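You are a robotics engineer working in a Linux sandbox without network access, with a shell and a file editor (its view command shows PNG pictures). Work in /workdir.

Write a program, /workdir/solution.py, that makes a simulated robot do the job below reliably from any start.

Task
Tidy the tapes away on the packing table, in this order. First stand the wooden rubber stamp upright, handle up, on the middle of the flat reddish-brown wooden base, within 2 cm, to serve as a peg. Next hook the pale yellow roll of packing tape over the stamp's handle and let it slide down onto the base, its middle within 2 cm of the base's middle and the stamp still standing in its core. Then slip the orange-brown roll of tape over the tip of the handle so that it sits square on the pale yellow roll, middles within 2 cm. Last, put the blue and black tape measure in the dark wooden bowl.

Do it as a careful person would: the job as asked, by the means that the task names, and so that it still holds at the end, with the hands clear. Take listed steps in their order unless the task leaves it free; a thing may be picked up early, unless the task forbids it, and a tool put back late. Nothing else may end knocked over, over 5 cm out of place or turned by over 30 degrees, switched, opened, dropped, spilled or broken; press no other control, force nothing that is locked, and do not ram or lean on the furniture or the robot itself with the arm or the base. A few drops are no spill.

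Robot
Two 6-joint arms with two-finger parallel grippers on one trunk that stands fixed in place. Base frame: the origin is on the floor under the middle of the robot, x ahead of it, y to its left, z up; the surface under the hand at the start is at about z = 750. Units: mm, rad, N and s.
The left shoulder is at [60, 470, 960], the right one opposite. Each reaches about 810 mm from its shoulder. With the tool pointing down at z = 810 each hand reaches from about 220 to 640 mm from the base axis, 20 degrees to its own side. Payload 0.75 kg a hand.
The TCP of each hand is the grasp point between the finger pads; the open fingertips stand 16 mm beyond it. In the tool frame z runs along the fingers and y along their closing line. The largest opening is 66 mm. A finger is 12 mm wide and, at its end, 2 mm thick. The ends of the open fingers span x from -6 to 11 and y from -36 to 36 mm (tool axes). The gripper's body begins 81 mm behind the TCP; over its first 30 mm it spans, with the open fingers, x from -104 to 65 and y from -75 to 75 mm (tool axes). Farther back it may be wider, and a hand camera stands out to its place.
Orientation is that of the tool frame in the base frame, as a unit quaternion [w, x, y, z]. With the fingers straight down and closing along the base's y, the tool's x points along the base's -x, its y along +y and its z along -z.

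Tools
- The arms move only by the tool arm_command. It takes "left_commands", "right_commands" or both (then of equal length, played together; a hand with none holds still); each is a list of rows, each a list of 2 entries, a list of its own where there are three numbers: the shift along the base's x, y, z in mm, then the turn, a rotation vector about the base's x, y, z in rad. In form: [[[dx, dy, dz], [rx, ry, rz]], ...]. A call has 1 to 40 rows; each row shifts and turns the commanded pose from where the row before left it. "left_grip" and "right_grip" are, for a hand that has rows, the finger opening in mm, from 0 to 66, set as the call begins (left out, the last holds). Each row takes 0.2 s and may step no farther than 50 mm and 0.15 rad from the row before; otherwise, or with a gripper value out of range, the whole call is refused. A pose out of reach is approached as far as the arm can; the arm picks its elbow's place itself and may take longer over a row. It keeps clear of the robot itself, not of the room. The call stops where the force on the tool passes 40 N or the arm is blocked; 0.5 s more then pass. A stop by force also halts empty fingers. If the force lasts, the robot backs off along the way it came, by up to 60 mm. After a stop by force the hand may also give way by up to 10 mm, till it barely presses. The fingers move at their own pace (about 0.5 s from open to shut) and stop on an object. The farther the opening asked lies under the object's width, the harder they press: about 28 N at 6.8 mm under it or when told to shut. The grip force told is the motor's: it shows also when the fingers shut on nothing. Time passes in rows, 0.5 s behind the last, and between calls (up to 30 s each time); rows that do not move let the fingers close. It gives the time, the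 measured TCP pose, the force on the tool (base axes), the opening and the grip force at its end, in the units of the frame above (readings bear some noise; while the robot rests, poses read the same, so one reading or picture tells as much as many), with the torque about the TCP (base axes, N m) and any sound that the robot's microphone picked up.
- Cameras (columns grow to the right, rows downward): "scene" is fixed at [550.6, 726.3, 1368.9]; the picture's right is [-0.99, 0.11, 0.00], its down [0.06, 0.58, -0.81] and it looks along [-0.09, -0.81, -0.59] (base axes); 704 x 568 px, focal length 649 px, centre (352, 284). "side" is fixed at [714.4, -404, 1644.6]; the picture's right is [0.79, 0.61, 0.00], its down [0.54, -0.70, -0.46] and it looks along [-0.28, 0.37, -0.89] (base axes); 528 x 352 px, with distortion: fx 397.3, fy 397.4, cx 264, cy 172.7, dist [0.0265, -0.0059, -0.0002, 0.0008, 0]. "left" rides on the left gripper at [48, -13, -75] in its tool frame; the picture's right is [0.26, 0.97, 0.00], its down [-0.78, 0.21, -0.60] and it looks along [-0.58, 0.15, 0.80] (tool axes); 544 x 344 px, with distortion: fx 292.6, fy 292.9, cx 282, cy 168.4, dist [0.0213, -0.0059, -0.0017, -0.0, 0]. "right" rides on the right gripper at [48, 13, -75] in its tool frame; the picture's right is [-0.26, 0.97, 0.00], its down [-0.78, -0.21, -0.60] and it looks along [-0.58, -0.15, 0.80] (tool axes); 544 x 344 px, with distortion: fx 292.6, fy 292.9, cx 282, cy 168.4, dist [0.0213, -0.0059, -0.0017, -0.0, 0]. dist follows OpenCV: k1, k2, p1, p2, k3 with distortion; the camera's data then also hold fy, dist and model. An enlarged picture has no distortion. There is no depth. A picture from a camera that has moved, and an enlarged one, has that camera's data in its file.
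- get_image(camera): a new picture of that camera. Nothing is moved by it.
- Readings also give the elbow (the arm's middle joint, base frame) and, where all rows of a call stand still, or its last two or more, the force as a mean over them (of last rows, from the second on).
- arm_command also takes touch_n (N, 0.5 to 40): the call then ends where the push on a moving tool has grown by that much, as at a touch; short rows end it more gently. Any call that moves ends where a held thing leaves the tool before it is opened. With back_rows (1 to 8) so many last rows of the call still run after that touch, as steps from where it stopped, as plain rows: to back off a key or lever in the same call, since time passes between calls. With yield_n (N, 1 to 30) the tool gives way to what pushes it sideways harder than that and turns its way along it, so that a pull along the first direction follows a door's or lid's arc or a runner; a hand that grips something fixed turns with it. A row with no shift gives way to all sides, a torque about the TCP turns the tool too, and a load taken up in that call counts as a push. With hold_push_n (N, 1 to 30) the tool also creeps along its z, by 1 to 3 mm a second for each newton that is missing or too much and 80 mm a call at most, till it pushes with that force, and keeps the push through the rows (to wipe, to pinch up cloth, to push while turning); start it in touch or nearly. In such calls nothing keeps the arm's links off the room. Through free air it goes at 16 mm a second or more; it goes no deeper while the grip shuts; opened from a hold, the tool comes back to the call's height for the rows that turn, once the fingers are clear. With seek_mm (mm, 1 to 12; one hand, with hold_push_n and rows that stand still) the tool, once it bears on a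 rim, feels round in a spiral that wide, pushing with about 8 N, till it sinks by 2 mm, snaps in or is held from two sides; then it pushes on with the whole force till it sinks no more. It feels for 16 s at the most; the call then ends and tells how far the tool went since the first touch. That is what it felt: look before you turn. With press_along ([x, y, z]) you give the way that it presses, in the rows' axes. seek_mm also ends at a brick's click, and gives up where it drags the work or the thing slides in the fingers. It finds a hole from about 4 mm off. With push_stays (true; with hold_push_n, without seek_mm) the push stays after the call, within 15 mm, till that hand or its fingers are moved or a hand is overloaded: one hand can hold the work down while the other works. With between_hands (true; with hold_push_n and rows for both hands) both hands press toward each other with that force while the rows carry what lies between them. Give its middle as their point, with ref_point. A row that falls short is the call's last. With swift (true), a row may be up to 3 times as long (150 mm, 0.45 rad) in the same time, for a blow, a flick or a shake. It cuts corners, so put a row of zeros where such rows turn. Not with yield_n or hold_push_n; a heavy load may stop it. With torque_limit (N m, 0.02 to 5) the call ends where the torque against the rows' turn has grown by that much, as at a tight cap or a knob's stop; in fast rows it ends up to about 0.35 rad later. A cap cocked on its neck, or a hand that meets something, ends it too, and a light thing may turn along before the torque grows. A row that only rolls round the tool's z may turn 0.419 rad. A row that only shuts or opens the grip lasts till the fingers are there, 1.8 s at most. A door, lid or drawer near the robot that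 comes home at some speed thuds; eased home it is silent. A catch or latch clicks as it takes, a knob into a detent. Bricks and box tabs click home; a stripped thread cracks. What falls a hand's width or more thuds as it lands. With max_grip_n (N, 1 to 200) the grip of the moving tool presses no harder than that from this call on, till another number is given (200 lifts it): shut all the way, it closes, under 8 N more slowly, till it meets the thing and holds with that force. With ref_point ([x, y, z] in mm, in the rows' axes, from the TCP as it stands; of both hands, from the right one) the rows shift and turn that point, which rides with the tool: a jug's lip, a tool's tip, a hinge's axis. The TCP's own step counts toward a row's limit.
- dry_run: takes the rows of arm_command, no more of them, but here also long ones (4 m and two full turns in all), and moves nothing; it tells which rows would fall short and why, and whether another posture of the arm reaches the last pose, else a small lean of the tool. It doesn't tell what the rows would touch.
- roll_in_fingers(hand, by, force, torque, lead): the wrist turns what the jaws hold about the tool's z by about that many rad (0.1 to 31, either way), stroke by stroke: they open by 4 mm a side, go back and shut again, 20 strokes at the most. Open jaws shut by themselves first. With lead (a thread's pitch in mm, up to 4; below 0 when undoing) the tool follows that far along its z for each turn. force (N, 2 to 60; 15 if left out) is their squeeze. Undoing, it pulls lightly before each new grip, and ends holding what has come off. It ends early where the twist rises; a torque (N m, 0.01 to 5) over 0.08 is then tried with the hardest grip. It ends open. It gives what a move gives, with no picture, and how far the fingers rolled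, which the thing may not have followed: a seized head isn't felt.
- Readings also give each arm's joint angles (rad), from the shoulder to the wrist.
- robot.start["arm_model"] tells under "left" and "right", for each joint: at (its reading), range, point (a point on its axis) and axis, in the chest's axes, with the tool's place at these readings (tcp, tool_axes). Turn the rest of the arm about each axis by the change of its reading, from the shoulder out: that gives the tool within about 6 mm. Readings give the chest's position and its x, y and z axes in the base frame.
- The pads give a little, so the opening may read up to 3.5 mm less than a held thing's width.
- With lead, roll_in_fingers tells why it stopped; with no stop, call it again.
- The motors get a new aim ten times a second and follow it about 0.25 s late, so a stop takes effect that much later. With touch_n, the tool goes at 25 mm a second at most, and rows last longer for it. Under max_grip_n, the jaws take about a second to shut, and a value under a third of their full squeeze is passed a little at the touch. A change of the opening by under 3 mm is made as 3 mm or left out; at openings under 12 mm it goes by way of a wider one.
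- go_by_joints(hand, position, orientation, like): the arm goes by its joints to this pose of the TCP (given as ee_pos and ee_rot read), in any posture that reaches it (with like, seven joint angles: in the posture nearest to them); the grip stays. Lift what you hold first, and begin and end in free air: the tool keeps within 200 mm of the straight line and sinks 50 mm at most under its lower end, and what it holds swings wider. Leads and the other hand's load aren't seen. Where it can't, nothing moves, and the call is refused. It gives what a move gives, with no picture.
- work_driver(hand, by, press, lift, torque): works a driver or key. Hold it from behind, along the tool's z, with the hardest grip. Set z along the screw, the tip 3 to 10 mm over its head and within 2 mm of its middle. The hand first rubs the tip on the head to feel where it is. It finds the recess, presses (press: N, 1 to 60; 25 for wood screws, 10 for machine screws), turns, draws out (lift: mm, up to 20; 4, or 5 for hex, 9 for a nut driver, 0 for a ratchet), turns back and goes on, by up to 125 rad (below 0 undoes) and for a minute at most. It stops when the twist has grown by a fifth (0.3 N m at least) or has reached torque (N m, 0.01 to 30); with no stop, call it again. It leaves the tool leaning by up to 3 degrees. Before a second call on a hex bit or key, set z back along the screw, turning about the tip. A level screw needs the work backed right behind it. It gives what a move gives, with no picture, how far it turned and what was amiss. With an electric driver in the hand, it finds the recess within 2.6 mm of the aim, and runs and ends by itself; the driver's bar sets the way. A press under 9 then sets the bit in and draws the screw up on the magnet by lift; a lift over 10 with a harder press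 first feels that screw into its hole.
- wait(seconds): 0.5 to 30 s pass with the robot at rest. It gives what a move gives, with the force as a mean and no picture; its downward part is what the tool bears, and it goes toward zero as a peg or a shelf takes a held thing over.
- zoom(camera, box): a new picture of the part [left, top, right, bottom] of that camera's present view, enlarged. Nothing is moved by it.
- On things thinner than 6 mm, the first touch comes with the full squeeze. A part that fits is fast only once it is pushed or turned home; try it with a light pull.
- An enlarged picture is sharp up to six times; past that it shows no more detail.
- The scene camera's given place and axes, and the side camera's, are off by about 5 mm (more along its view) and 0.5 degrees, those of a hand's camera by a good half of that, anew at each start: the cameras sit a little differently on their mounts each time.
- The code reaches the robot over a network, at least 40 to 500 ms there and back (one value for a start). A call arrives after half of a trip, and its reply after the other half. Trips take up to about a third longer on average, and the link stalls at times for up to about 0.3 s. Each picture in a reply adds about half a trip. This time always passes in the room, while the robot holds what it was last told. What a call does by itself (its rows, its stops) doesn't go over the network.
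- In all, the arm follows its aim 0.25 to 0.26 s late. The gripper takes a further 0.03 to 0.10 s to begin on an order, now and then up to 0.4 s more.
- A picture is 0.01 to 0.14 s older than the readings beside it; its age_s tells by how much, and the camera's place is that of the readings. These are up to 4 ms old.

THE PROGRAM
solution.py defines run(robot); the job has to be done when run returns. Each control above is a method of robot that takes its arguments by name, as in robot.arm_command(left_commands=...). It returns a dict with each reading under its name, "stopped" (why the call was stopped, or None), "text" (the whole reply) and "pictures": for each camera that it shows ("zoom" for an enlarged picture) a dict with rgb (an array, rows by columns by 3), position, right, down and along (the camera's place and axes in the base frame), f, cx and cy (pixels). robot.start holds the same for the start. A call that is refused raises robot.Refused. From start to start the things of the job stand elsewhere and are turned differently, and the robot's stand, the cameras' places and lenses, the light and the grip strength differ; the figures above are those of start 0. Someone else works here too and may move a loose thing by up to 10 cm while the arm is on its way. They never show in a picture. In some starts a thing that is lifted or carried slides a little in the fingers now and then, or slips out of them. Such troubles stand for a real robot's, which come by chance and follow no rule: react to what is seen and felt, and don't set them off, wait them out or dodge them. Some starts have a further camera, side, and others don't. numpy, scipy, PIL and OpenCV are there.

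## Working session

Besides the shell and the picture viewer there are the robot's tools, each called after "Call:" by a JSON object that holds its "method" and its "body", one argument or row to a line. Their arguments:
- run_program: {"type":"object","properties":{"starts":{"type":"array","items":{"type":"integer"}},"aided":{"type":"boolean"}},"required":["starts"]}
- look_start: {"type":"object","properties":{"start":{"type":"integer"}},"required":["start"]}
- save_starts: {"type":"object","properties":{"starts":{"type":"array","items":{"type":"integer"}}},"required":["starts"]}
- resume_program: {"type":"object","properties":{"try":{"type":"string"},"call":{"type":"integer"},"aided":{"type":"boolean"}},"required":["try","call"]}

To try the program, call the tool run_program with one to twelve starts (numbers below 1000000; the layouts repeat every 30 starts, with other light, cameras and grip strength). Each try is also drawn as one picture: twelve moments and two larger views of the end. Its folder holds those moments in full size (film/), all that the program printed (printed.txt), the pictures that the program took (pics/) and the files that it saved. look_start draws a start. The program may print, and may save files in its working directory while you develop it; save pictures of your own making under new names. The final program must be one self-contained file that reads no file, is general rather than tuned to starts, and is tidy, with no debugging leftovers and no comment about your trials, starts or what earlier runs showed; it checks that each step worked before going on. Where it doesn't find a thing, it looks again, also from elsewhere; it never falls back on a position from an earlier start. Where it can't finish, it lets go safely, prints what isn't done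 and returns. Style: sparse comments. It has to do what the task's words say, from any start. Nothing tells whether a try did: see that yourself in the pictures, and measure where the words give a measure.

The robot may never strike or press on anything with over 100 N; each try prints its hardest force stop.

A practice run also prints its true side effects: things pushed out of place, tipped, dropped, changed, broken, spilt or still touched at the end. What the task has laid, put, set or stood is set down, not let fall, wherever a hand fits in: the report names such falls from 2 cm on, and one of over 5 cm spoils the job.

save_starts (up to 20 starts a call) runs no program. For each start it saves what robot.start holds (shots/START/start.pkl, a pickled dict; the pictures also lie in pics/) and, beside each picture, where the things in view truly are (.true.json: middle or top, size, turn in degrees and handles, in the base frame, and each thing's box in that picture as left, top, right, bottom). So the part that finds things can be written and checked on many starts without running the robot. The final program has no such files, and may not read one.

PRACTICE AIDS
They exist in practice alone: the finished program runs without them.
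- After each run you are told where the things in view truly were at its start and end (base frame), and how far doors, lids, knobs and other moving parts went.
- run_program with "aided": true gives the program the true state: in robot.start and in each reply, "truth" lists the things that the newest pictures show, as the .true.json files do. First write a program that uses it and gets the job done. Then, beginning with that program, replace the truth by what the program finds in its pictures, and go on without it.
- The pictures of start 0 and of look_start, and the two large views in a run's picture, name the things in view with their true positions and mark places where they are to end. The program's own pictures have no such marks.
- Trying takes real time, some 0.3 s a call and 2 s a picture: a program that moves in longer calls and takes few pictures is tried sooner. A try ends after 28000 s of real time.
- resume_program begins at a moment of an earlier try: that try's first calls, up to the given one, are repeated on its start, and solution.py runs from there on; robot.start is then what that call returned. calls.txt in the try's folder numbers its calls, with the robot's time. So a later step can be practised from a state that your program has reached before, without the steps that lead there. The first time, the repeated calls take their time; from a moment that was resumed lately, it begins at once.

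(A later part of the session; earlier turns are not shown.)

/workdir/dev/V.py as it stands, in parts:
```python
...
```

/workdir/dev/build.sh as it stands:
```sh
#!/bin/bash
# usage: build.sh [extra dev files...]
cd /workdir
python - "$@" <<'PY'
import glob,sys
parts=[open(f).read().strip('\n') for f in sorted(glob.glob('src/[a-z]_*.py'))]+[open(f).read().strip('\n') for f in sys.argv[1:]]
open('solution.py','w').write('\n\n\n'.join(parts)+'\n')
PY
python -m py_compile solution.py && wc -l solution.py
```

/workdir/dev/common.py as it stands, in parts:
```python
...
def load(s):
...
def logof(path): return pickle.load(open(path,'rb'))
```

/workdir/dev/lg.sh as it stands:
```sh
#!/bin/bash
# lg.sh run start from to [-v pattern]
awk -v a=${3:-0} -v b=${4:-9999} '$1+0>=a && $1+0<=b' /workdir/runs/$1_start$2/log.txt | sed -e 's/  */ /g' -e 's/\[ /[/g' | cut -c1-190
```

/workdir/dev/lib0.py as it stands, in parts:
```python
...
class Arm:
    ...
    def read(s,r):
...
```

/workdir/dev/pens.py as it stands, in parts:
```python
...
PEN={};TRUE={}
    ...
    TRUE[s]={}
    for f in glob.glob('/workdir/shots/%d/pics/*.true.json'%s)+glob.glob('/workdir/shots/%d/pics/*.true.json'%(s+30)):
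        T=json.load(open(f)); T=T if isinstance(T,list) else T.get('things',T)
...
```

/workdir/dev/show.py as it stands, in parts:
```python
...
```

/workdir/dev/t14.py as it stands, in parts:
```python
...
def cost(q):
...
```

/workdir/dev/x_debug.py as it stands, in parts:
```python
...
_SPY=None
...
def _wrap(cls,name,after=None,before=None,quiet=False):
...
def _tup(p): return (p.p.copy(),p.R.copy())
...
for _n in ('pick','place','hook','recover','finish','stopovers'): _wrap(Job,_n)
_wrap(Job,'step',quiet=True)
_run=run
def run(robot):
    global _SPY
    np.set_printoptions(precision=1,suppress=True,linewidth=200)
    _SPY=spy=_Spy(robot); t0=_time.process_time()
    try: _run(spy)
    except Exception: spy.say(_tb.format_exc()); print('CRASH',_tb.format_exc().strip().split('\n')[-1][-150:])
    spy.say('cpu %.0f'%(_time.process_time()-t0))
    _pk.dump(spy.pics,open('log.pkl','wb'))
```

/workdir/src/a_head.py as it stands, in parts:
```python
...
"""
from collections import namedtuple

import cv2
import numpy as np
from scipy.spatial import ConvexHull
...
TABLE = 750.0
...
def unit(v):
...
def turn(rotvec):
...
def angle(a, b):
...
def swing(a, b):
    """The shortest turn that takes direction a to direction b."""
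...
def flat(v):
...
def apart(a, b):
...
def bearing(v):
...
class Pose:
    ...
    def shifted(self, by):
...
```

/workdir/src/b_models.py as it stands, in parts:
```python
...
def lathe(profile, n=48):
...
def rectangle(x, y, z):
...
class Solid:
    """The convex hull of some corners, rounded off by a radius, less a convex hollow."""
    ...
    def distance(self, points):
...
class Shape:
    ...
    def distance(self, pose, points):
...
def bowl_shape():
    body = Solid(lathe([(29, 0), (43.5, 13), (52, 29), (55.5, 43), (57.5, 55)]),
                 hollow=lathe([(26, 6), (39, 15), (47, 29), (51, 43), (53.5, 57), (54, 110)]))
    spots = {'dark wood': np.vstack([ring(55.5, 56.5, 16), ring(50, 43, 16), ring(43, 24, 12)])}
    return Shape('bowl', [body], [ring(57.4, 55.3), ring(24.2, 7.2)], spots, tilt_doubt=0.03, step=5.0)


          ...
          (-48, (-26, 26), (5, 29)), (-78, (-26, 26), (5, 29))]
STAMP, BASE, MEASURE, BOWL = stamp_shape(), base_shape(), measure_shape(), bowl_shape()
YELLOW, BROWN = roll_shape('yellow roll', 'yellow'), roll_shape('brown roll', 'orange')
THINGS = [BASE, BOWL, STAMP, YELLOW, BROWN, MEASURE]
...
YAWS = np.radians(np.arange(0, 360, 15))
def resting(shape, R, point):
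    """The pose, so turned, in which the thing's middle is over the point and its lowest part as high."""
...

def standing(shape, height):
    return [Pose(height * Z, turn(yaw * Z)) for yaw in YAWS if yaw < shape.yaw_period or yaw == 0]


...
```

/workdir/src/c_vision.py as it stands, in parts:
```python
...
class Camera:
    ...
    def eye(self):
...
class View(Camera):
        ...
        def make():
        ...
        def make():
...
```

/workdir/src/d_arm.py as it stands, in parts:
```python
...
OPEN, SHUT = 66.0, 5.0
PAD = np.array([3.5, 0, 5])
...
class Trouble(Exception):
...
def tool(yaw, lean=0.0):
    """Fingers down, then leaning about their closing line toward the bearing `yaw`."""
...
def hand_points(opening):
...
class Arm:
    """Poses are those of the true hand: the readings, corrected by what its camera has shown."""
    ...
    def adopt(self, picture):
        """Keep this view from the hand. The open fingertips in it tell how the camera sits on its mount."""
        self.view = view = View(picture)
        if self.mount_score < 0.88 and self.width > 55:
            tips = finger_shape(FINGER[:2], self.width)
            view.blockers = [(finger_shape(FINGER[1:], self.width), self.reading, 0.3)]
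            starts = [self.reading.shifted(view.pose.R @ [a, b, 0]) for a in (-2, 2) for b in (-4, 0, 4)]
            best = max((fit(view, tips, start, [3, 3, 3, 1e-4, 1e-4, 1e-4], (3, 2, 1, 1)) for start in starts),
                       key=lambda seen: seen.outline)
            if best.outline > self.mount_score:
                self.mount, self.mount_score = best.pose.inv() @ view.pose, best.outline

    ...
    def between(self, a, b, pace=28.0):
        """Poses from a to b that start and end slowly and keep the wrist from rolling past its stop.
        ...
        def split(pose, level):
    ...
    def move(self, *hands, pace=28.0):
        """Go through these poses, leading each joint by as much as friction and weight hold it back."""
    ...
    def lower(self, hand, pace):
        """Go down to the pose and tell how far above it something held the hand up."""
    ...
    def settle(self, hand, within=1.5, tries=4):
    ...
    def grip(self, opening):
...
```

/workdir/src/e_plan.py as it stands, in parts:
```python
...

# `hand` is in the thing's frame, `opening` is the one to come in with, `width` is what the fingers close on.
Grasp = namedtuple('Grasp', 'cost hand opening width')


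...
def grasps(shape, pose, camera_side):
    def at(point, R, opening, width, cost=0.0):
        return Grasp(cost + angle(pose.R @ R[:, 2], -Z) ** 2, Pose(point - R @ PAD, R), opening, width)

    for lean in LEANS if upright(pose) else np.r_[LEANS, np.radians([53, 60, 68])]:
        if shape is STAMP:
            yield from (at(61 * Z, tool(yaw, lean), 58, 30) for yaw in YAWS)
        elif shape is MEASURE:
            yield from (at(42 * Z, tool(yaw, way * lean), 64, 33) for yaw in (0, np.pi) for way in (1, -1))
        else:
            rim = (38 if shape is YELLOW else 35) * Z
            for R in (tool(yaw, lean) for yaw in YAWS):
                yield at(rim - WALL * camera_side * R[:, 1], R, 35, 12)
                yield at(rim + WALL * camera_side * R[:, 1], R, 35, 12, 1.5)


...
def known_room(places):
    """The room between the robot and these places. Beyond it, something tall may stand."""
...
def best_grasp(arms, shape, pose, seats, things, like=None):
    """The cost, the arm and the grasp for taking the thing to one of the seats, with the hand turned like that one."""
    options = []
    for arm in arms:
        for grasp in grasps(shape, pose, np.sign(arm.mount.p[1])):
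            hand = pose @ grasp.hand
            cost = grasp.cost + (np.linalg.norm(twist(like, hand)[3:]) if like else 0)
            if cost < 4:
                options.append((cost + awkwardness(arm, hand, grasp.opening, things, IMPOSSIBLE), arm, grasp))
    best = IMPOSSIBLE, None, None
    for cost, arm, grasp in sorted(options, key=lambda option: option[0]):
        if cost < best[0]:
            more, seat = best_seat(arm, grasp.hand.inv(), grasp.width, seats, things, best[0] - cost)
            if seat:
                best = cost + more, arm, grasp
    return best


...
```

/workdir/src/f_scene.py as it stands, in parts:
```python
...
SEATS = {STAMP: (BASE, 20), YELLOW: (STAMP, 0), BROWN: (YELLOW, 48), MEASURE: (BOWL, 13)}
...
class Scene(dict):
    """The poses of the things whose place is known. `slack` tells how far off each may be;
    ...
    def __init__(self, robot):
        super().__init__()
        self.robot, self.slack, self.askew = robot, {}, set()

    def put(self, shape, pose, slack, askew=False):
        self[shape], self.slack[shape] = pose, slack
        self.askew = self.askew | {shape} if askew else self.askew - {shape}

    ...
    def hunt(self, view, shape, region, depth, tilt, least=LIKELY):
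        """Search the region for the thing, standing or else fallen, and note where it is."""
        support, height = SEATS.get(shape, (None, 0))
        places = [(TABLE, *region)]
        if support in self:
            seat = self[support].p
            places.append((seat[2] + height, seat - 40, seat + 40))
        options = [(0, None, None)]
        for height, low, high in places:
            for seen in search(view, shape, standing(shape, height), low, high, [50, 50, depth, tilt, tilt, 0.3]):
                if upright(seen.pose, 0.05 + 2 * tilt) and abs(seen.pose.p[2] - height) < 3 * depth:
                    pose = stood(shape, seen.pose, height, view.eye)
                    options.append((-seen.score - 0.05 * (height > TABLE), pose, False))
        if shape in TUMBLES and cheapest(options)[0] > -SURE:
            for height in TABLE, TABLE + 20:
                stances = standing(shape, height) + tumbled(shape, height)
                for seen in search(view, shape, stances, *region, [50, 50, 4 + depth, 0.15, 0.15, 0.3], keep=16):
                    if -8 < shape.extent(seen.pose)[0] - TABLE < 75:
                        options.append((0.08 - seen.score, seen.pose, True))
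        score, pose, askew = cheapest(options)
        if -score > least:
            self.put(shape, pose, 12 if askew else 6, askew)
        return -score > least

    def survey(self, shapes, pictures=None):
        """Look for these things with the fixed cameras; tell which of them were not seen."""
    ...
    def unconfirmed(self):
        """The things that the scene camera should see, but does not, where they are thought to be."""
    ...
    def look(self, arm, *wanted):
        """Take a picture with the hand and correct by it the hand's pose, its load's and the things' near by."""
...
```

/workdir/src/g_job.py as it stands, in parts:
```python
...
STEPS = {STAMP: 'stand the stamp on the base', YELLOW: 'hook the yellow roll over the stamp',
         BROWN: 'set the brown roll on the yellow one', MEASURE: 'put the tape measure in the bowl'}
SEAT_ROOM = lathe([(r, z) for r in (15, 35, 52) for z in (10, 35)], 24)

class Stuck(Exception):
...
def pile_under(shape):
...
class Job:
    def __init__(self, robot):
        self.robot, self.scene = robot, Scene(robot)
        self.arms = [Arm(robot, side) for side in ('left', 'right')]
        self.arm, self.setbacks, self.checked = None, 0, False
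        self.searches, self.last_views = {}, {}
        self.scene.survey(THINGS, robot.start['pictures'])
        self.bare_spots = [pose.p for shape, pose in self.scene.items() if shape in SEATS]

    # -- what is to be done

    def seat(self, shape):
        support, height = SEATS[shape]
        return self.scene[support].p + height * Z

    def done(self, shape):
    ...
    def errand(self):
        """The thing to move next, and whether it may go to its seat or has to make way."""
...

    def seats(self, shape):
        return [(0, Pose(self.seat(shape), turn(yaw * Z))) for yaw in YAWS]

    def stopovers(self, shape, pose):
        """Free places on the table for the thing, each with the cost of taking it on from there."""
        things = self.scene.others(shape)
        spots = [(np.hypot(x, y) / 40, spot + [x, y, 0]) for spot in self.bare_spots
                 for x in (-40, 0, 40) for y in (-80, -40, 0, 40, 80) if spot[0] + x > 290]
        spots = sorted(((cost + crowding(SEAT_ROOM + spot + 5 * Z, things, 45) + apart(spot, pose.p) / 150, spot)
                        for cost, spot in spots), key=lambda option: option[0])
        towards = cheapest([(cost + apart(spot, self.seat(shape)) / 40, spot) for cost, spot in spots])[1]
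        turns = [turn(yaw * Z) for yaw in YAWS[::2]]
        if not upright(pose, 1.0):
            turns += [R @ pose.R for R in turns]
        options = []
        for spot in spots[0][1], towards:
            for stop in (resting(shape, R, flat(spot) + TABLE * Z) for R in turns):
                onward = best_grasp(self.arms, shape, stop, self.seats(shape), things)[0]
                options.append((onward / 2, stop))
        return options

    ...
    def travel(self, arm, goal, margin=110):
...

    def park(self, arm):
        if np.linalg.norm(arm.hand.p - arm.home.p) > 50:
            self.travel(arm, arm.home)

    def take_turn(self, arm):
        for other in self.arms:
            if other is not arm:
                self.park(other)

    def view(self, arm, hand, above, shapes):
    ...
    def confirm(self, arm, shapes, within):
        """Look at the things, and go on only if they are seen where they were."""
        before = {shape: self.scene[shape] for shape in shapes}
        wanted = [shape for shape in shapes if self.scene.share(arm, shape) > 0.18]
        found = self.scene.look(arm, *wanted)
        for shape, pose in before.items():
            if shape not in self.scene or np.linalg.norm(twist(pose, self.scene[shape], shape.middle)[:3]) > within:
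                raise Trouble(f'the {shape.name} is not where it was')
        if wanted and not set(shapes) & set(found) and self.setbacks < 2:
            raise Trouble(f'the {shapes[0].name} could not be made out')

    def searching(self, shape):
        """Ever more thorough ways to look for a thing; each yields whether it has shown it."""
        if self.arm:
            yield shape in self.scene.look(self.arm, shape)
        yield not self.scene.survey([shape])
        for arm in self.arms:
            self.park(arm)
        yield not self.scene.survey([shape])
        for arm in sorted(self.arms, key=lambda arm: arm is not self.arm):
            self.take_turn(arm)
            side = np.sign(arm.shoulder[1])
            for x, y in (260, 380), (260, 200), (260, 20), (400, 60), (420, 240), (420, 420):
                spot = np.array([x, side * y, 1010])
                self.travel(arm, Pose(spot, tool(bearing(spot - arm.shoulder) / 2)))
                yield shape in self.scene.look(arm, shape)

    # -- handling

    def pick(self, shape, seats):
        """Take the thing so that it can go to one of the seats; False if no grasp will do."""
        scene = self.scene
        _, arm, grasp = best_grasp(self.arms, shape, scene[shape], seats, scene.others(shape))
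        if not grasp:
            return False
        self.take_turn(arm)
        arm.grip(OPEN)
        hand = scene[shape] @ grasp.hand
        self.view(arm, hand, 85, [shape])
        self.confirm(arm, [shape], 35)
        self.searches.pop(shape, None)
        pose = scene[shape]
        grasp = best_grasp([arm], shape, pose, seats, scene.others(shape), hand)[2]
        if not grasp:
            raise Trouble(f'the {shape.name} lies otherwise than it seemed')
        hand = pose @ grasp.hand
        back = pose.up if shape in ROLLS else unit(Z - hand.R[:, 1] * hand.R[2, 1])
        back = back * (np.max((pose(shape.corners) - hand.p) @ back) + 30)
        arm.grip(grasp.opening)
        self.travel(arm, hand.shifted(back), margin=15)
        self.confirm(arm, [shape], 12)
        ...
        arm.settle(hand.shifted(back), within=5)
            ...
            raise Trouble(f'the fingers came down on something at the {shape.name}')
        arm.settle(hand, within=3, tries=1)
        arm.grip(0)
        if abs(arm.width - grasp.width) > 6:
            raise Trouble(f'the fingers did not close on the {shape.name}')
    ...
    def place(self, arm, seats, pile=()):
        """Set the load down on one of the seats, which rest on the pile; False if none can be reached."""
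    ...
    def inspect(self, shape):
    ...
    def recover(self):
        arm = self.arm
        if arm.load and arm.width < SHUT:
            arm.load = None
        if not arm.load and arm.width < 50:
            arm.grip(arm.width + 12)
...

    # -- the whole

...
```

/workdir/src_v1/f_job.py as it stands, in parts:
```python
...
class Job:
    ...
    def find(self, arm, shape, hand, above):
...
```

```bash
cd /workdir; cat > dev/ed.py <<'E'
def sub(f,a,b):
    f='/workdir/'+f; s=open(f).read(); assert s.count(a)==1,(f,a[:80],s.count(a)); open(f,'w').write(s.replace(a,b))
E
cd dev; python - <<'E'
from ed import sub
sub('src/a_head.py',"from collections import namedtuple\n","from collections import namedtuple\nfrom contextlib import suppress\nfrom functools import partial\n")
sub('src/b_models.py',"""    body = Solid(lathe([(29, 0), (43.5, 13), (52, 29), (55.5, 43), (57.5, 55)]),
                 hollow=lathe([(26, 6), (39, 15), (47, 29), (51, 43), (53.5, 57), (54, 110)]))
""","""    body = Solid(lathe([(29, 0), (43.5, 13), (52, 29), (55.5, 43), (57.5, 55)]), hollow=BOWL_ROOM.corners)
""")
sub('src/b_models.py',"STAMP, BASE, MEASURE, BOWL = stamp","BOWL_ROOM = Solid(lathe([(26, 6), (39, 15), (47, 29), (51, 43), (53.5, 57), (54, 110)]))\nSTAMP, BASE, MEASURE, BOWL = stamp")
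sub('src/b_models.py',"def standing(",'''def in_bowl(shape, R):
    """The lowest pose, so turned, in the middle of the bowl, from the bowl's foot."""
    corners = shape.corners @ R.T
    (x, y), _ = cv2.minEnclosingCircle(np.float32(corners[:, :2]))
    shifts = (np.array([-x, -y, z - corners[:, 2].min()]) for z in range(60))
    return Pose(next(shift for shift in shifts if BOWL_ROOM.distance(corners + shift).max() < 0), R)


def standing(''')
sub('src/d_arm.py',"if self.mount_score < 0.88 and self.width > 55:","if self.mount_score < 0.88 and self.width > 55 and not self.load:")
sub('src/e_plan.py',"""# `hand` is in the thing's frame, `opening` is the one to come in with, `width` is what the fingers close on.
Grasp = namedtuple('Grasp', 'cost hand opening width')
""","""# In the thing's frame, the fingers come down `entry` off the pose `hand`, at `opening`, and close on `width`.
Grasp = namedtuple('Grasp', 'cost hand entry opening width')
""")
sub('src/e_plan.py',"""    def at(point, R, opening, width, cost=0.0):
        return Grasp(cost + angle(pose.R @ R[:, 2], -Z) ** 2, Pose(point - R @ PAD, R), opening, width)

""","""    def at(point, R, opening, width, cost=0.0, entry=(0, 0, 0)):
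        return Grasp(cost + angle(R[:, 2], -sky) ** 2, Pose(point - R @ PAD, R), np.array(entry), opening, width)

    sky = Z @ pose.R
""")
sub('src/e_plan.py',"""            yield from (at(42 * Z, tool(yaw, way * lean), 64, 33) for yaw in (0, np.pi) for way in (1, -1))
""","""            for R in (tool(yaw, way * lean) for yaw in (0, np.pi) for way in (1, -1)):
                if abs(sky[1]) < 0.75:
                    up = unit(sky * (X + Z))
                    yield at(shape.middle + 8 * up, turn(np.arctan2(up[0], up[2]) * Y) @ R, 64, 33)
                else:
                    # On its face it is wider than the hand opens, so the fingers slide in from its narrow end.
                    up = np.sign(sky[1]) * Y
                    yield at([-19, 0, 32.8] + up, swing(Z, up) @ R, OPEN, 61, lean, (-17, 0, -4.5))
""")
sub('src/f_scene.py',"""        self.robot, self.slack, self.askew = robot, {}, set()

    def put(self, shape, pose, slack, askew=False):
        self[shape], self.slack[shape] = pose, slack
""","""        self.robot, self.slack, self.askew, self.last_seen = robot, {}, set(), {}

    def __missing__(self, shape):
        raise Trouble(f'the {shape.name} has been lost from sight')

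    def put(self, shape, pose, slack, askew=False):
        self[shape], self.slack[shape], self.last_seen[shape] = pose, slack, pose.p
""")
sub('src/f_scene.py',"""        support, height = SEATS.get(shape, (None, 0))
        places""","""        def cost(seen):
            strayed = apart(seen.pose.p, self.last_seen.get(shape, seen.pose.p))
            return np.clip((strayed - 130) / 2000, 0, 0.1) - seen.score

        support, height = SEATS.get(shape, (None, 0))
        places""")
sub('src/f_scene.py',"options.append((-seen.score - 0.05 * (height > TABLE), pose, False))","options.append((cost(seen) - 0.05 * (height > TABLE), pose, False))")
sub('src/f_scene.py',"options.append((0.08 - seen.score, seen.pose, True))","options.append((cost(seen) + 0.08, seen.pose, True))")

g='src/g_job.py'
sub(g,"""    def seats(self, shape):
        return [(0, Pose(self.seat(shape), turn(yaw * Z))) for yaw in YAWS]
""","""    def seats(self, shape, pose):
        foot, rest = (self.scene[BOWL].p, in_bowl(shape, pose.R)) if shape is MEASURE else (self.seat(shape), Pose())
        return [(0, Pose(foot, turn(yaw * Z)) @ rest) for yaw in YAWS]
""")
sub(g,"""        spots = [(np.hypot(x, y) / 40, spot + [x, y, 0]) for spot in self.bare_spots
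                 for x in (-40, 0, 40) for y in (-80, -40, 0, 40, 80) if spot[0] + x > 290]
""","""        spots = [(np.hypot(x, y) / 40, np.array([max(spot[0] + x, 300), spot[1] + y, TABLE]))
                 for spot in self.bare_spots or [pose.p] for x in (-40, 0, 40) for y in (-80, -40, 0, 40, 80)]
""")
sub(g,"""(resting(shape, R, flat(spot) + TABLE * Z) for R in turns):
                onward = best_grasp(self.arms, shape, stop, self.seats(shape), things)[0]""","""(resting(shape, R, spot) for R in turns):
                onward = best_grasp(self.arms, shape, stop, self.seats(shape, stop), things)[0]""")
s=open('/workdir/'+g).read()
a=s.index("    def searching(self"); b=s.index("    # -- handling")
sub(g,s[a:b],'''    def find(self, shape):
        """Look for a thing in ever more thorough ways. After a false find, go on with the next way."""
        def from_here():
            return self.arm and shape in self.scene.look(self.arm, shape)

        def from_afar(*in_the_way):
            self.park(*in_the_way)
            return not self.scene.survey([shape])

        def from_above(arm, spot):
            self.take_turn(arm)
            self.travel(arm, Pose(spot, tool(bearing(spot - arm.shoulder) / 2)))
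            return from_here()

        last = self.scene.last_seen.get(shape, Y)
        spots = [(arm, np.array([x, y * np.sign(arm.shoulder[1]), 1010])) for arm in self.arms for x, y in LOOKOUTS]
        spots.sort(key=lambda option: apart(option[1] + 150 * X, last))
        ways = [from_here, from_afar, partial(from_afar, *self.arms)] + [partial(from_above, *spot) for spot in spots]
        if not any(way() for way in self.searches.setdefault(shape, iter(2 * ways))):
            raise Stuck(f'the {shape.name} is nowhere to be seen')

''')
sub(g,"SEAT_ROOM = ","LOOKOUTS = (260, 380), (260, 200), (260, 20), (400, 60), (420, 240), (420, 420)\nSEAT_ROOM = ")
sub(g,"""    def park(self, arm):
        if np.linalg.norm(arm.hand.p - arm.home.p) > 50:
            self.travel(arm, arm.home)

    def take_turn(self, arm):
        for other in self.arms:
            if other is not arm:
                self.park(other)
""","""    def park(self, *arms):
        for arm in arms:
            if np.linalg.norm(arm.hand.p - arm.home.p) > 50:
                self.travel(arm, arm.home)

    def take_turn(self, arm):
        self.park(*(other for other in self.arms if other is not arm))
""")
sub(g,"""            raise Trouble(f'the {shapes[0].name} could not be made out')
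""","""            raise Trouble(f'the {shapes[0].name} could not be made out')
        self.searches = {shape: ways for shape, ways in self.searches.items() if shape not in found}
""")
sub(g,"        self.searches.pop(shape, None)\n","")
sub(g,"""        hand = pose @ grasp.hand
        back = pose.up""","""        entry = pose.R @ grasp.entry
        hand = (pose @ grasp.hand).shifted(entry)
        back = pose.up""")
sub(g,"""        arm.settle(hand, within=3, tries=1)
        arm.grip(0)
""","""        if entry.any():
            arm.move(hand.shifted(-entry), pace=8)
        arm.settle(hand.shifted(-entry), within=3, tries=1)
        arm.grip(0)
""")
sub(g,"""        if arm.load and arm.width < SHUT:
            arm.load = None
        if not arm.load and arm.width < 50:""","""        if arm.load and arm.width < SHUT:
            self.scene.last_seen[arm.load], arm.load = arm.hand.p, None
        if not arm.load and arm.width < OPEN - 2:""")
s=open('/workdir/'+g).read()
a=s.index("    # -- the whole")
sub(g,s[a:],'''    def withdraw(self):
        """Set down what is still held, at worst on what lies below, and take the hands away."""
        with suppress(*self.troubles):
            self.recover()
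        for arm in self.arms:
            with suppress(*self.troubles):
                if arm.load:
                    self.place(arm, self.stopovers(arm.load, arm.hand @ arm.hold))
            with suppress(*self.troubles):
                while arm.load and arm.lower(arm.hand.shifted(-12 * Z), pace=8) < 5:
                    pass
            with suppress(*self.troubles):
                self.arm, arm.load = arm, None
                self.recover()
                self.park(arm)

    # -- the whole

    def step(self):
        """Make one move toward the end; True once there is none left to make."""
        scene = self.scene
        for shape in THINGS:
            if shape not in scene and all(arm.load is not shape for arm in self.arms):
                self.find(shape)
        for arm in self.arms:
            arm.room = known_room(self.bare_spots + [pose.p for pose in scene.values()])
        shape, clear = self.errand()
        if not shape:
            return self.finish()
        self.checked, stops = False, None
        if not any(arm.load for arm in self.arms) and not (clear and self.pick(shape, self.seats(shape, scene[shape]))):
            stops = self.stopovers(shape, scene[shape])
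            if not self.pick(shape, stops):
                del scene[shape]
                raise Trouble(f'the {shape.name} cannot be grasped as it seems to lie')
        arm = next(arm for arm in self.arms if arm.load)
        self.take_turn(arm)
        held = arm.hand @ arm.hold
        direct = clear and arm.load is shape and self.setbacks < 4
        if not (direct and self.place(arm, self.seats(shape, held), pile_under(shape))
                or self.place(arm, stops or self.stopovers(arm.load, held))):
            raise Stuck(f'there is no place for the {arm.load.name}')
        return False

    def finish(self):
        """With the hands clear, let a fixed camera check all; where it doubts, look closely once more."""
        self.park(*self.arms)
        if self.checked:
            return True
        self.checked = True
        doubtful = {MEASURE if shape in (MEASURE, BOWL) else BROWN for shape in self.scene.unconfirmed()}
        for shape in doubtful & set(self.last_views):
            self.inspect(shape)
        return not doubtful

    def work(self):
        troubled = False
        for _ in range(40):
            try:
                if troubled:
                    self.recover()
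                troubled = False
                if self.step():
                    return
            except self.troubles as trouble:
                print(f'Trying again: {trouble}.')
                troubled, self.setbacks = True, self.setbacks + 1
        raise Stuck('too much has gone wrong')


def run(robot):
    job = Job(robot)
    try:
        job.work()
    except Stuck as reason:
        print(f'Giving up: {reason}.')
        job.withdraw()
    left = [step for shape, step in STEPS.items() if not job.done(shape)]
    print('Not done: ' + '; '.join(left) + '.' if left else 'All done.')
''')
sub(g,"""        self.robot, self.scene = robot, Scene(robot)
        self.arms = [Arm(robot, side) for side in ('left', 'right')]
        self.arm, self.setbacks, self.checked = None, 0, False
""","""        self.scene, self.troubles = Scene(robot), (Trouble, robot.Refused)
        self.arms = [Arm(robot, side) for side in ('left', 'right')]
        self.arm, self.setbacks, self.checked = self.arms[0], 0, False
""")
sub(g,"return self.arm and shape in self.scene.look(self.arm, shape)","return shape in self.scene.look(self.arm, shape)")
sub(g,"""        self.bare_spots = [pose.p for shape, pose in self.scene.items() if shape in SEATS]
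""","""        self.bare_spots = [pose.p for shape, pose in self.scene.items() if shape in SEATS]
        self.map_room()

    def map_room(self):
        for arm in self.arms:
            arm.room = known_room(self.bare_spots + [pose.p for pose in self.scene.values()])
""")
sub(g,"""        for arm in self.arms:
            arm.room = known_room(self.bare_spots + [pose.p for pose in scene.values()])
        shape, clear""","""        self.map_room()
        shape, clear""")
# debug: log hand paths
sub('dev/x_debug.py',"_wrap(Job,'step',quiet=True)\n","""_wrap(Job,'step',quiet=True); _wrap(Job,'find'); _wrap(Job,'withdraw')
_PATHS=[]
_between=Arm.between; _move=Arm.move
def _logged_move(arm,*hands,**k):
    a=arm.hand
    for b in hands:
        _PATHS.extend((_SPY.n+1,arm.side,_tup(p),arm.width) for p in arm.between(a,b)); a=b
    return _move(arm,*hands,**k)
Arm.move=_logged_move
""")
sub('dev/x_debug.py',"    _pk.dump(spy.pics,open('log.pkl','wb'))","    _pk.dump(spy.pics,open('log.pkl','wb')); _pk.dump(_PATHS,open('paths.pkl','wb'))")
E
cat > clear.py <<'E'
from V import *
from pens import PEN
for d in sorted(glob.glob('/workdir/runs/%s_start*'%sys.argv[1])):
    s=int(d.split('start')[1])
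    if s%30 not in PEN: continue
    c=np.array(PEN[s%30])+[103,267]; best=(1e9,)
    for n,side,h,w in logof(d+'/paths.pkl'):
        P=Pose(*h)(np.vstack([hand_points(w),rectangle(60,45,-130),rectangle(35,35,-200)]))
        gap=np.linalg.norm(np.c_[c-P[:,:2],P[:,2]-1040].clip(0),axis=1).min()
        best=min(best,(round(gap),n))
    print(s,best,end='; ')
E
grep -n logof -A6 common.py | head -20; cd ..; dev/build.sh dev/x_debug.py; cd dev; python -c "
from V import *
print(in_bowl(MEASURE,np.eye(3)).p, in_bowl(MEASURE,turn(1.57*X))(MEASURE.middle),in_bowl(MEASURE,turn(1.57*Y))(MEASURE.middle))"
```

```text
32:def logof(path): return pickle.load(open(path,'rb'))
1455 solution.py
[-0.1 -0.  13.5] [-0.3 -6.2 37.6] [-0.3  0.  48.3]
```

```bash
cd /workdir/dev; python - <<'E'
from ed import sub
sub('src/b_models.py',"Pose(next(shift for shift in shifts if BOWL_ROOM.distance(corners + shift).max() < 0), R)","Pose(min(shifts, key=lambda shift: max(BOWL_ROOM.distance(corners + shift).max(), 0)), R)")
E
cd ..; dev/build.sh dev/x_debug.py
```

```text
1455 solution.py
```

Call:
{"method": "run_program", "body": {
  "starts": [8,19,20,11,25,29,9,10],
  "aided": true
}}

```text
start 8: the program ran to its end; ended at 292 s after 137 calls; force stops 1, the hardest at 40 N; side effects: none; picture: runs/016_start8/film.png
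truly, at the start (base frame, mm): rubber stamp middle [510.0, -419.0, 789.0], turned 90.0 degrees; sanded display base middle [366.0, -1.0, 760.0], turned -68.0 degrees; packing tape roll middle [391.0, -182.0, 774.0], turned 60.0 degrees; brown parcel tape roll middle [361.0, 199.0, 774.0], turned -90.0 degrees; tape measure middle [501.0, 419.0, 783.0], turned -176.0 degrees; wood bowl top [559.0, 283.0, 757.0], turned -31.0 degrees; dark red pen middle [627.0, 13.0, 757.0], turned 78.0 degrees
truly, at the end (base frame, mm): rubber stamp middle [367.0, 1.0, 809.0], turned -165.0 degrees; sanded display base middle [366.0, -1.0, 760.0], turned -68.0 degrees; packing tape roll middle [370.0, 0.0, 794.0], turned 4.0 degrees; brown parcel tape roll middle [371.0, -2.0, 842.0], turned -34.0 degrees; tape measure middle [558.0, 280.0, 801.0], turned 50.0 degrees; wood bowl top [558.0, 280.0, 757.0], turned -29.0 degrees; dark wooden bowl middle [558.0, 280.0, 778.0], turned -29.0 degrees
Trying again: the right arm stopped in row 3 (right hand): the force on the tool passed its limit at 40 N (the readings are from after the stop); the commanded pose is now the measured one.
Trying again: the brown roll is not where it was.
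All done.

start 19: the program ran to its end; ended at 315 s after 145 calls; force stops 0; side effects: none; picture: runs/016_start19/film.png
truly, at the start (base frame, mm): rubber stamp middle [470.0, -398.0, 789.0], turned 90.0 degrees; sanded display base middle [419.0, -14.0, 760.0], turned 67.0 degrees; packing tape roll middle [373.0, -244.0, 774.0], turned 74.0 degrees; brown parcel tape roll middle [457.0, 241.0, 774.0], turned -3.0 degrees; tape measure middle [315.0, 266.0, 783.0], turned -46.0 degrees; wood bowl top [622.0, 283.0, 757.0], turned -168.0 degrees; dark red pen middle [627.0, 13.0, 757.0], turned 78.0 degrees; carving wrapped in paper middle [674.0, -414.0, 766.0], turned 174.0 degrees; white wrapping sheet middle [747.0, -169.0, 751.0], its own corners [[817.0, -409.0, 751.0], [936.0, -6.0, 751.0], [677.0, 71.0, 752.0], [558.0, -332.0, 750.0]], 100% lying open; white wrapping sheet middle [756.0, -178.0, 751.0], its own corners [[836.0, -414.0, 751.0], [938.0, -7.0, 751.0], [676.0, 58.0, 751.0], [574.0, -349.0, 750.0]], 100% lying open
truly, at the end (base frame, mm): rubber stamp middle [422.0, -9.0, 809.0], turned 60.0 degrees; sanded display base middle [419.0, -14.0, 760.0], turned 67.0 degrees; packing tape roll middle [424.0, -9.0, 794.0], turned -40.0 degrees; brown parcel tape roll middle [422.0, -7.0, 842.0], turned 62.0 degrees; tape measure middle [620.0, 285.0, 801.0], turned 117.0 degrees; wood bowl top [620.0, 285.0, 757.0], turned -165.0 degrees
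Trying again: the yellow roll is not where it was.
All done.

start 20: the program ran to its end; ended at 218 s after 119 calls; force stops 0; side effects: none; picture: runs/016_start20/film.png
truly, at the start (base frame, mm): rubber stamp middle [386.0, -242.0, 789.0], turned 90.0 degrees; sanded display base middle [441.0, -55.0, 760.0], turned 94.0 degrees; packing tape roll middle [470.0, -180.0, 774.0], turned 90.0 degrees; brown parcel tape roll middle [343.0, 89.0, 774.0], turned 73.0 degrees; tape measure middle [482.0, 265.0, 783.0], turned 44.0 degrees; wood bowl top [623.0, 181.0, 757.0], turned -2.0 degrees; dark red pen middle [627.0, 13.0, 757.0], turned 78.0 degrees
truly, at the end (base frame, mm): rubber stamp middle [446.0, -51.0, 809.0], turned 31.0 degrees; sanded display base middle [441.0, -55.0, 760.0], turned 94.0 degrees; packing tape roll middle [448.0, -50.0, 794.0], turned 73.0 degrees; brown parcel tape roll middle [450.0, -46.0, 842.0], turned 109.0 degrees; tape measure middle [628.0, 181.0, 801.0], turned 154.0 degrees
All done.

start 11: the program ran to its end; ended at 261 s after 122 calls; force stops 0; side effects: none; picture: runs/016_start11/film.png
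truly, at the start (base frame, mm): rubber stamp middle [448.0, -274.0, 789.0], turned 90.0 degrees; sanded display base middle [425.0, -20.0, 760.0], turned -130.0 degrees; packing tape roll middle [411.0, -158.0, 774.0], turned -89.0 degrees; brown parcel tape roll middle [427.0, 128.0, 774.0], turned 76.0 degrees; tape measure middle [465.0, 364.0, 783.0], turned 66.0 degrees; wood bowl top [578.0, 342.0, 757.0], turned 85.0 degrees; dark wooden bowl middle [578.0, 342.0, 778.0], turned 85.0 degrees; dark red pen middle [577.0, 63.0, 757.0], turned 78.0 degrees; white wrapping sheet middle [697.0, -119.0, 751.0], its own corners [[767.0, -359.0, 751.0], [886.0, 44.0, 751.0], [627.0, 121.0, 752.0], [508.0, -282.0, 750.0]], 100% lying open; carving wrapped in paper middle [624.0, -364.0, 766.0], turned 174.0 degrees; white wrapping sheet middle [706.0, -128.0, 751.0], its own corners [[786.0, -364.0, 751.0], [888.0, 43.0, 751.0], [626.0, 108.0, 751.0], [524.0, -299.0, 750.0]], 100% lying open
truly, at the end (base frame, mm): rubber stamp middle [431.0, -16.0, 809.0], turned 46.0 degrees; sanded display base middle [425.0, -20.0, 760.0], turned -130.0 degrees; packing tape roll middle [435.0, -17.0, 794.0], turned -129.0 degrees; brown parcel tape roll middle [435.0, -17.0, 842.0], turned 143.0 degrees; tape measure middle [579.0, 341.0, 801.0], turned 66.0 degrees; wood bowl top [579.0, 342.0, 757.0], turned 86.0 degrees; dark wooden bowl middle [579.0, 342.0, 778.0], turned 86.0 degrees
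All done.

start 25: the program ran to its end; ended at 486 s after 171 calls; force stops 0; side effects: none; picture: runs/016_start25/film.png
truly, at the start (base frame, mm): rubber stamp middle [360.0, -461.0, 789.0], turned 90.0 degrees; sanded display base middle [415.0, -94.0, 760.0], turned 145.0 degrees; packing tape roll middle [404.0, -259.0, 774.0], turned 31.0 degrees; brown parcel tape roll middle [404.0, 171.0, 774.0], turned -86.0 degrees; tape measure middle [301.0, 154.0, 783.0], turned -43.0 degrees; wood bowl top [570.0, 223.0, 757.0], turned 77.0 degrees; dark red pen middle [577.0, -37.0, 757.0], turned 78.0 degrees; dark wooden bowl middle [570.0, 223.0, 778.0], turned 77.0 degrees
truly, at the end (base frame, mm): rubber stamp middle [416.0, -85.0, 809.0], turned 134.0 degrees; sanded display base middle [415.0, -94.0, 760.0], turned 145.0 degrees; packing tape roll middle [415.0, -83.0, 794.0], turned -15.0 degrees; brown parcel tape roll middle [415.0, -85.0, 842.0], turned 39.0 degrees; tape measure middle [574.0, 223.0, 801.0], turned -160.0 degrees; wood bowl top [574.0, 223.0, 757.0], turned 76.0 degrees; carving wrapped in paper middle [624.0, -464.0, 766.0], turned 174.0 degrees
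Trying again: the yellow roll is not where it was.
Trying again: the yellow roll is not where it was.
Trying again: the yellow roll is not where it was.
Trying again: the yellow roll is not where it was.
Trying again: the yellow roll is not where it was.
Trying again: the yellow roll is not where it was.
Trying again: the yellow roll is not where it was.
Trying again: the yellow roll is not where it was.
All done.

start 29: the program ran to its end; ended at 320 s after 139 calls; force stops 0; side effects: none; picture: runs/016_start29/film.png
truly, at the start (base frame, mm): rubber stamp middle [339.0, -426.0, 789.0], turned 90.0 degrees; sanded display base middle [412.0, -12.0, 760.0], turned -63.0 degrees; packing tape roll middle [320.0, -248.0, 774.0], turned -40.0 degrees; brown parcel tape roll middle [319.0, 221.0, 774.0], turned -145.0 degrees; tape measure middle [341.0, 400.0, 783.0], turned 65.0 degrees; wood bowl top [664.0, 170.0, 757.0], turned -167.0 degrees; dark red pen middle [577.0, 13.0, 757.0], turned 78.0 degrees; dark wooden bowl middle [664.0, 170.0, 778.0], turned -167.0 degrees
truly, at the end (base frame, mm): rubber stamp middle [416.0, -7.0, 809.0], turned 32.0 degrees; sanded display base middle [412.0, -12.0, 760.0], turned -63.0 degrees; packing tape roll middle [416.0, -6.0, 794.0], turned -159.0 degrees; brown parcel tape roll middle [416.0, -3.0, 842.0], turned -59.0 degrees; tape measure middle [666.0, 169.0, 801.0], turned -179.0 degrees; wood bowl top [666.0, 169.0, 757.0], turned -167.0 degrees
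Trying again: the yellow roll is not where it was.
All done.

start 9: the program ran to its end; ended at 219 s after 121 calls; force stops 0; side effects: none; picture: runs/016_start9/film.png
truly, at the start (base frame, mm): rubber stamp middle [457.0, -352.0, 789.0], turned 90.0 degrees; sanded display base middle [422.0, -95.0, 760.0], turned 63.0 degrees; packing tape roll middle [355.0, -289.0, 774.0], turned 125.0 degrees; brown parcel tape roll middle [314.0, 42.0, 774.0], turned 180.0 degrees; tape measure middle [303.0, 215.0, 783.0], turned -40.0 degrees; wood bowl top [482.0, 297.0, 757.0], turned -10.0 degrees; dark red pen middle [577.0, 13.0, 757.0], turned 78.0 degrees; dark wooden bowl middle [482.0, 297.0, 778.0], turned -10.0 degrees; carving wrapped in paper middle [624.0, -414.0, 766.0], turned 174.0 degrees
truly, at the end (base frame, mm): rubber stamp middle [425.0, -95.0, 809.0], turned 77.0 degrees; sanded display base middle [422.0, -95.0, 760.0], turned 63.0 degrees; packing tape roll middle [428.0, -94.0, 794.0], turned 67.0 degrees; brown parcel tape roll middle [430.0, -94.0, 842.0], turned -163.0 degrees; tape measure middle [484.0, 297.0, 801.0], turned -56.0 degrees; wood bowl top [484.0, 296.0, 757.0], turned -9.0 degrees; dark wooden bowl middle [484.0, 296.0, 778.0], turned -9.0 degrees
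All done.

start 10: the program ran to its end; ended at 304 s after 152 calls; force stops 0; side effects: none; picture: runs/016_start10/film.png
truly, at the start (base frame, mm): rubber stamp middle [484.0, -366.0, 789.0], turned 90.0 degrees; sanded display base middle [411.0, -6.0, 760.0], turned 85.0 degrees; packing tape roll middle [327.0, -130.0, 774.0], turned -169.0 degrees; brown parcel tape roll middle [377.0, 171.0, 774.0], turned -152.0 degrees; tape measure middle [333.0, 340.0, 783.0], turned -108.0 degrees; wood bowl top [558.0, 230.0, 757.0], turned 160.0 degrees; dark wooden bowl middle [558.0, 230.0, 778.0], turned 160.0 degrees; dark red pen middle [577.0, 13.0, 757.0], turned 78.0 degrees
truly, at the end (base frame, mm): rubber stamp middle [417.0, -4.0, 809.0], turned 62.0 degrees; sanded display base middle [411.0, -6.0, 760.0], turned 85.0 degrees; packing tape roll middle [418.0, -4.0, 794.0], turned 104.0 degrees; brown parcel tape roll middle [418.0, -6.0, 842.0], turned -86.0 degrees; tape measure middle [561.0, 228.0, 801.0], turned 116.0 degrees; wood bowl top [561.0, 228.0, 757.0], turned 162.0 degrees
Trying again: the left arm stopped in row 4 (left hand): the held thing left the tool; the commanded pose is now the measured one.
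Trying again: the left arm stopped in row 5 (left hand): the held thing left the tool; the commanded pose is now the measured one.
All done.
```

```bash
cd /workdir/dev; python clear.py 016; echo; grep -h cpu ../runs/016_*/log.txt | tr '\n' ' '; echo; ./lg.sh 016 25 55 125 | grep -v ' mv ' | cut -c1-160 | head -50; grep -B8 -A3 'TROUBLE the right' ../runs/016_start8/log.txt | cut -c1-170
```

```text
10 (57, 139); 11 (31, 110); 19 (34, 143); 20 (81, 92); 25 (23, 168); 29 (16, 123); 8 (94, 125); 9 (100, 117); 
152 cpu 104 122 cpu 51 145 cpu 99 119 cpu 45 171 cpu 261 139 cpu 100 137 cpu 68 121 cpu 45 
057 hunt yello True yello~87 [611 -75 820]
057 #15 base 0.92/0.83/0.68 stamp 0.76/0.82/0.85 yello~ 0.85/0.66/0.91 | dtilt [1.9 0.4 1.4] doff [3.3 -0.4 2.7]
057 TROUBLE the yellow roll is not where it was
057 RECOVER
057 PICK yellow roll
060 #16 yello~ 0.88/0.67/0.73 | dtilt [0.2 -0. 0.5] doff [-4. 2.5 2.8]
064 hunt yello True yello~102 [589 -136 819]
064 #17 yello~ 0.97/0.38/0.78 | dtilt [0. 0. 0.] doff [0. -0. -0.]
064 TROUBLE the yellow roll is not where it was
064 RECOVER
066 PICK yellow roll
069 #18 base 0.92/0.70/0.77 stamp 0.79/0.65/0.75 yello~ 0.83/0.69/0.93 | dtilt [0.2 0.1 -0.8] doff [4. -5. -3.8]
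069 TROUBLE the yellow roll is not where it was
069 RECOVER
070 PICK yellow roll
073 hunt yello False yello~84 [609 -94 810]
073 #19 NO-yello | dtilt [0. 0. 0.] doff [0. 0. 0.]
073 TROUBLE the yellow roll is not where it was
073 RECOVER
073 FIND yellow roll
074 hunt yello False
074 #20 NO-yello | dtilt [0. 0. 0.] doff [0. 0. 0.]
075 hunt yello False
076 hunt yello True yello [339 -242 774]
076 #21 world base [418 -93 760] bowl [568 232 778] brown [404 176 774] tape [301 158 784] stamp [419 -85 809] yello [339 -242 774] missing []
076 PICK yellow roll
080 #22 yello 0.81/0.97/1.00 | dtilt [0.2 1.1 -0.3] doff [1.5 0.5 -4.3]
084 #23 base 0.97/0.87/0.34 stamp 0.80/0.79/0.50 yello 0.86/0.90/0.34 | dtilt [0.1 -0.2 -1.1] doff [-0.7 -0.5 0.8]
087 TRUE yello [337, -246, 799] yaw 31 tilt 1 foot 775
088 #24 | dtilt [0. 0. 0.] doff [0. 0. 0.]
088 load [5.6 43.7 16.5] d [-0.3 -0.2 -1.6] tilt 1.4 0.88/0.63/0.19
088 PLACE right
089 TRUE yello [340, -244, 900] yaw 31 tilt 1 foot 875
090 TRUE yello [311, -32, 897] yaw -13 tilt 2 foot 871
091 #25 base 0.96/0.88/0.37 stamp 0.81/0.93/1.00 | dtilt [-0.2 -0.3 -0. ] doff [2.2 2.8 -0.9]
091 load [5.8 43.7 16.4] d [0.2 -0. -0.2] tilt 2.1 0.90/0.55/0.19 REL dist 119 err [0.6 -0.8 0.7] true tilt 2
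092 TRUE yello [415, -87, 901] yaw -13 tilt 1 foot 876
093 TRUE yello [418, -87, 868] yaw -13 tilt 2 foot 842
094 #26 | dtilt [0. 0. 0.] doff [0. 0. 0.]
094 load [6.3 43.9 15.4] d [0.5 0.2 -1. ] tilt 0.7 0.89/0.51/0.20
094 HOOK right
095 TRUE yello [426, -94, 832] yaw -13 tilt 14 foot 792
096 hunt stamp False stamp [419 -84 809]
096 #27 stamp 0.79/0.19/0.46 | dtilt [-0.2 0.3 0.2] doff [-0.5 -1. 0.7]
096 load [5. 43.4 17.7] d [-1.3 -0.5 2.4] tilt 13.1 0.95/0.66/0.17 REL dist 12 err [1.1 0.3 0. ] true tilt 14
097 TRUE yello [425, -95, 829] yaw -14 tilt 15 foot 788
098 TRUE yello [423, -96, 809] yaw -14 tilt 15 foot 769
099 TRUE yello [413, -83, 797] yaw -15 tilt 1 foot 772
100 TRUE yello [415, -83, 794] yaw -15 tilt 0 foot 770
103 INSPECT yellow roll
042 mv r 7 [ -2  -2 101] -> [ 436.1 -186.2  923.7] F [ -2  -2 -12] w 10.8 
042 TRUE yello [394, -180, 900] yaw 59 tilt 1 foot 875
043 mv r 17 [-131  249  -15] -> [308.   64.4 923.6] F [-13 -34  -8] w 10.8 
043 TRUE yello [297, 103, 895] yaw -1 tilt 5 foot 865
044 #11 base 0.98/0.79/0.31 brown 0.83/0.85/0.27 stamp 0.80/0.72/1.00  | dtilt [-1.7  1.6 -0.9] doff [ 2.3  1.9 -1.8]
044 load [ 5.3 43.1 18.7] d [-0.8 -0.4  0.6] tilt 5.7 0.91/0.36/0.19 REL dist 124 err [-0.3  2.2 -0.6] true tilt 5
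045 mv r 8 [  76 -104   20] -> [313.3  57.7 925.3] F [-12 -29  -7] w 10.8 stopped in row 3 (right hand): the force on the tool passed its limit at 40 N (the readings are 
045 TRUE yello [302, 96, 897] yaw 0 tilt 4 foot 868
045 TROUBLE the right arm stopped in row 3 (right hand): the force on the tool passed its limit at 40 N (the readings are from after the stop); the commanded pose is now 
045 RECOVER
045 PLACE right
046 mv r 9 [  42 -139    8] -> [352.1 -78.7 921.2] F [12 18 -1] w 10.8 
```

```bash
cd /workdir/dev; ./lg.sh 016 25 30 57 | grep -v ' mv ' | cut -c1-160;  ./lg.sh 016 29 118 126 | cut -c1-150; ./lg.sh 016 25 164 170 | cut -c1-150; python show.py 016 25 9-17
```

```text
033 #8 yello 0.80/0.98/1.00 | dtilt [0. -0.1 -0.6] doff [2. -1.1 0.6]
035 TRUE yello [338, -245, 774] yaw 31 tilt 0 foot 750
037 hunt yello False yello [408 -257 774]
037 #9 NO-yello | dtilt [0. 0. 0.] doff [0. 0. 0.]
037 TROUBLE the yellow roll is not where it was
037 RECOVER
038 FIND yellow roll
039 hunt yello False
039 #10 base 0.94/1.00/0.46 NO-yello | dtilt [0.1 -0.1 0.5] doff [-1.2 -3.5 1.4]
040 hunt yello True yello~92 [532 -154 799]
040 #11 world base [419 -91 760] bowl [568 232 778] brown [404 176 774] tape [301 158 784] stamp [419 -86 809] yello~92 [532 -154 799] missing []
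040 PICK yellow roll
044 hunt yello True yello~84 [546 -101 819]
044 #12 yello~ 0.89/0.61/0.86 | dtilt [-0.1 0. -0. ] doff [0. 0. -0.3]
044 TROUBLE the yellow roll is not where it was
044 RECOVER
044 PICK yellow roll
044 STOPOVERS yellow roll
044 PICK yellow roll
048 hunt yello True yello~87 [500 -166 801]
048 #13 base 0.92/0.92/0.50 yello~ 0.83/0.72/0.94 | dtilt [-2.3 -1.1 -0.7] doff [-6.5 6.9 0.5]
048 TROUBLE the yellow roll is not where it was
048 RECOVER
048 PICK yellow roll
052 hunt yello True yello~100 [580 -131 823]
052 #14 yello~ 0.84/0.65/0.66 | dtilt [-0. 0. -0.1] doff [-0.3 -0.9 -0.2]
052 TROUBLE the yellow roll is not where it was
052 RECOVER
052 PICK yellow roll
057 hunt yello True yello~87 [611 -75 820]
057 #15 base 0.92/0.83/0.68 stamp 0.76/0.82/0.85 yello~ 0.85/0.66/0.91 | dtilt [1.9 0.4 1.4] doff [3.3 -0.4 2.7]
057 TROUBLE the yellow roll is not where it was
057 RECOVER
057 PICK yellow roll
118 mv l 4 [-1 0 54] -> [342.1 402.1 879. ] F [0 -1 -12] w 31.6 
118 TRUE tape [340, 400, 865] yaw 65 tilt 0 foot 832
119 mv l 40 [253 -121 13] -> [595.5 281.4 870. ] F [21 -14 -7] w 31.6 
119 TRUE tape [595, 278, 859] yaw -142 tilt 3 foot 823
120 mv l 13 [44 -22 -21] -> [640.9 260.9 868.6] F [-8 3 0] w 31.6 
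120 TRUE tape [641, 256, 862] yaw -177 tilt 3 foot 827
121 mv l 2 [-2 -2 32] -> [638.5 259.1 877.6] F [20 -11 -7] w 31.6 
121 TRUE tape [639, 253, 872] yaw -178 tilt 1 foot 838
122 #29 bowl 0.94/0.78/0.37 | dtilt [-1. 0.8 -0.4] doff [0.2 -3.6 4.2]
122 load [-2.1 -0. 9.3] d [-0.1 0. 0.3] tilt 2.1 0.81/0.84/0.91 REL dist 86 err [-0.6 4.1 -3.2] true tilt 1
123 mv l 6 [19 -86 -23] -> [659.5 173.9 876.5] F [-22 17 -2] w 31.6 
123 TRUE tape [660, 168, 870] yaw -179 tilt 1 foot 836
124 mv l 2 [1 6 -15] -> [660.6 177.7 866.4] F [3 -2 3] w 31.6 
124 TRUE tape [661, 172, 860] yaw -178 tilt 1 foot 825
125 #30 bowl 0.94/0.91/0.26 | dtilt [0.9 0.3 0.9] doff [-3.1 -0.5 2.1]
125 load [-2.1 0. 9.2] d [-0. 0. -0.1] tilt 0.6 0.85/0.83/0.91 REL dist 4 err [-0.2 -0.2 -0.1] true tilt 1
126 mv l 2 [5 -4 1] -> [664.6 174.7 863.2] F [-11 5 2] w 31.6 
126 TRUE tape [665, 169, 857] yaw -179 tilt 1 foot 823
164 mv l 2 [1 -2 10] -> [575.5 219.1 815. ] F [-27 12 0] w 31.9 
165 mv l 3 [0 0 0] -> [575.8 219.1 815.1] F [-22 10 1] w 41.0 
165 TRUE tape [574, 224, 801] yaw -160 tilt 10 foot 762
166 mv l 8 [4 -2 84] -> [579.1 217.8 874.8] F [2 -1 -8] w 41.0 
166 TRUE tape [574, 223, 801] yaw -160 tilt 6 foot 763
166 INSPECT tape measure
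167 mv l 3 [0 0 0] -> [579.6 217.7 875.7] F [9 -5 -4] w 65.9 
168 mv l 3 [-6 35 4] -> [574.9 251.1 884.9] F [26 -12 0] w 65.9 
169 hunt tape False tape ~17 [582 234 802]
169 #42 bowl 0.86/0.79/0.66 tape ~ 0.60/0.83/0.99 | dtilt [-1.1 0.1 -0.5] doff [-2.8 -0. -1. ]
169 world base [418 -92 760] bowl [576 236 778] stamp [417 -85 809] yello [418 -83 794] brown [418 -84 842] tape ~9 [573 231 798]
169 FINISH
170 mv l 36 [-294 226 140] -> [286.5 477.5 1048.6] F [10 -1 5] w 65.9 
```

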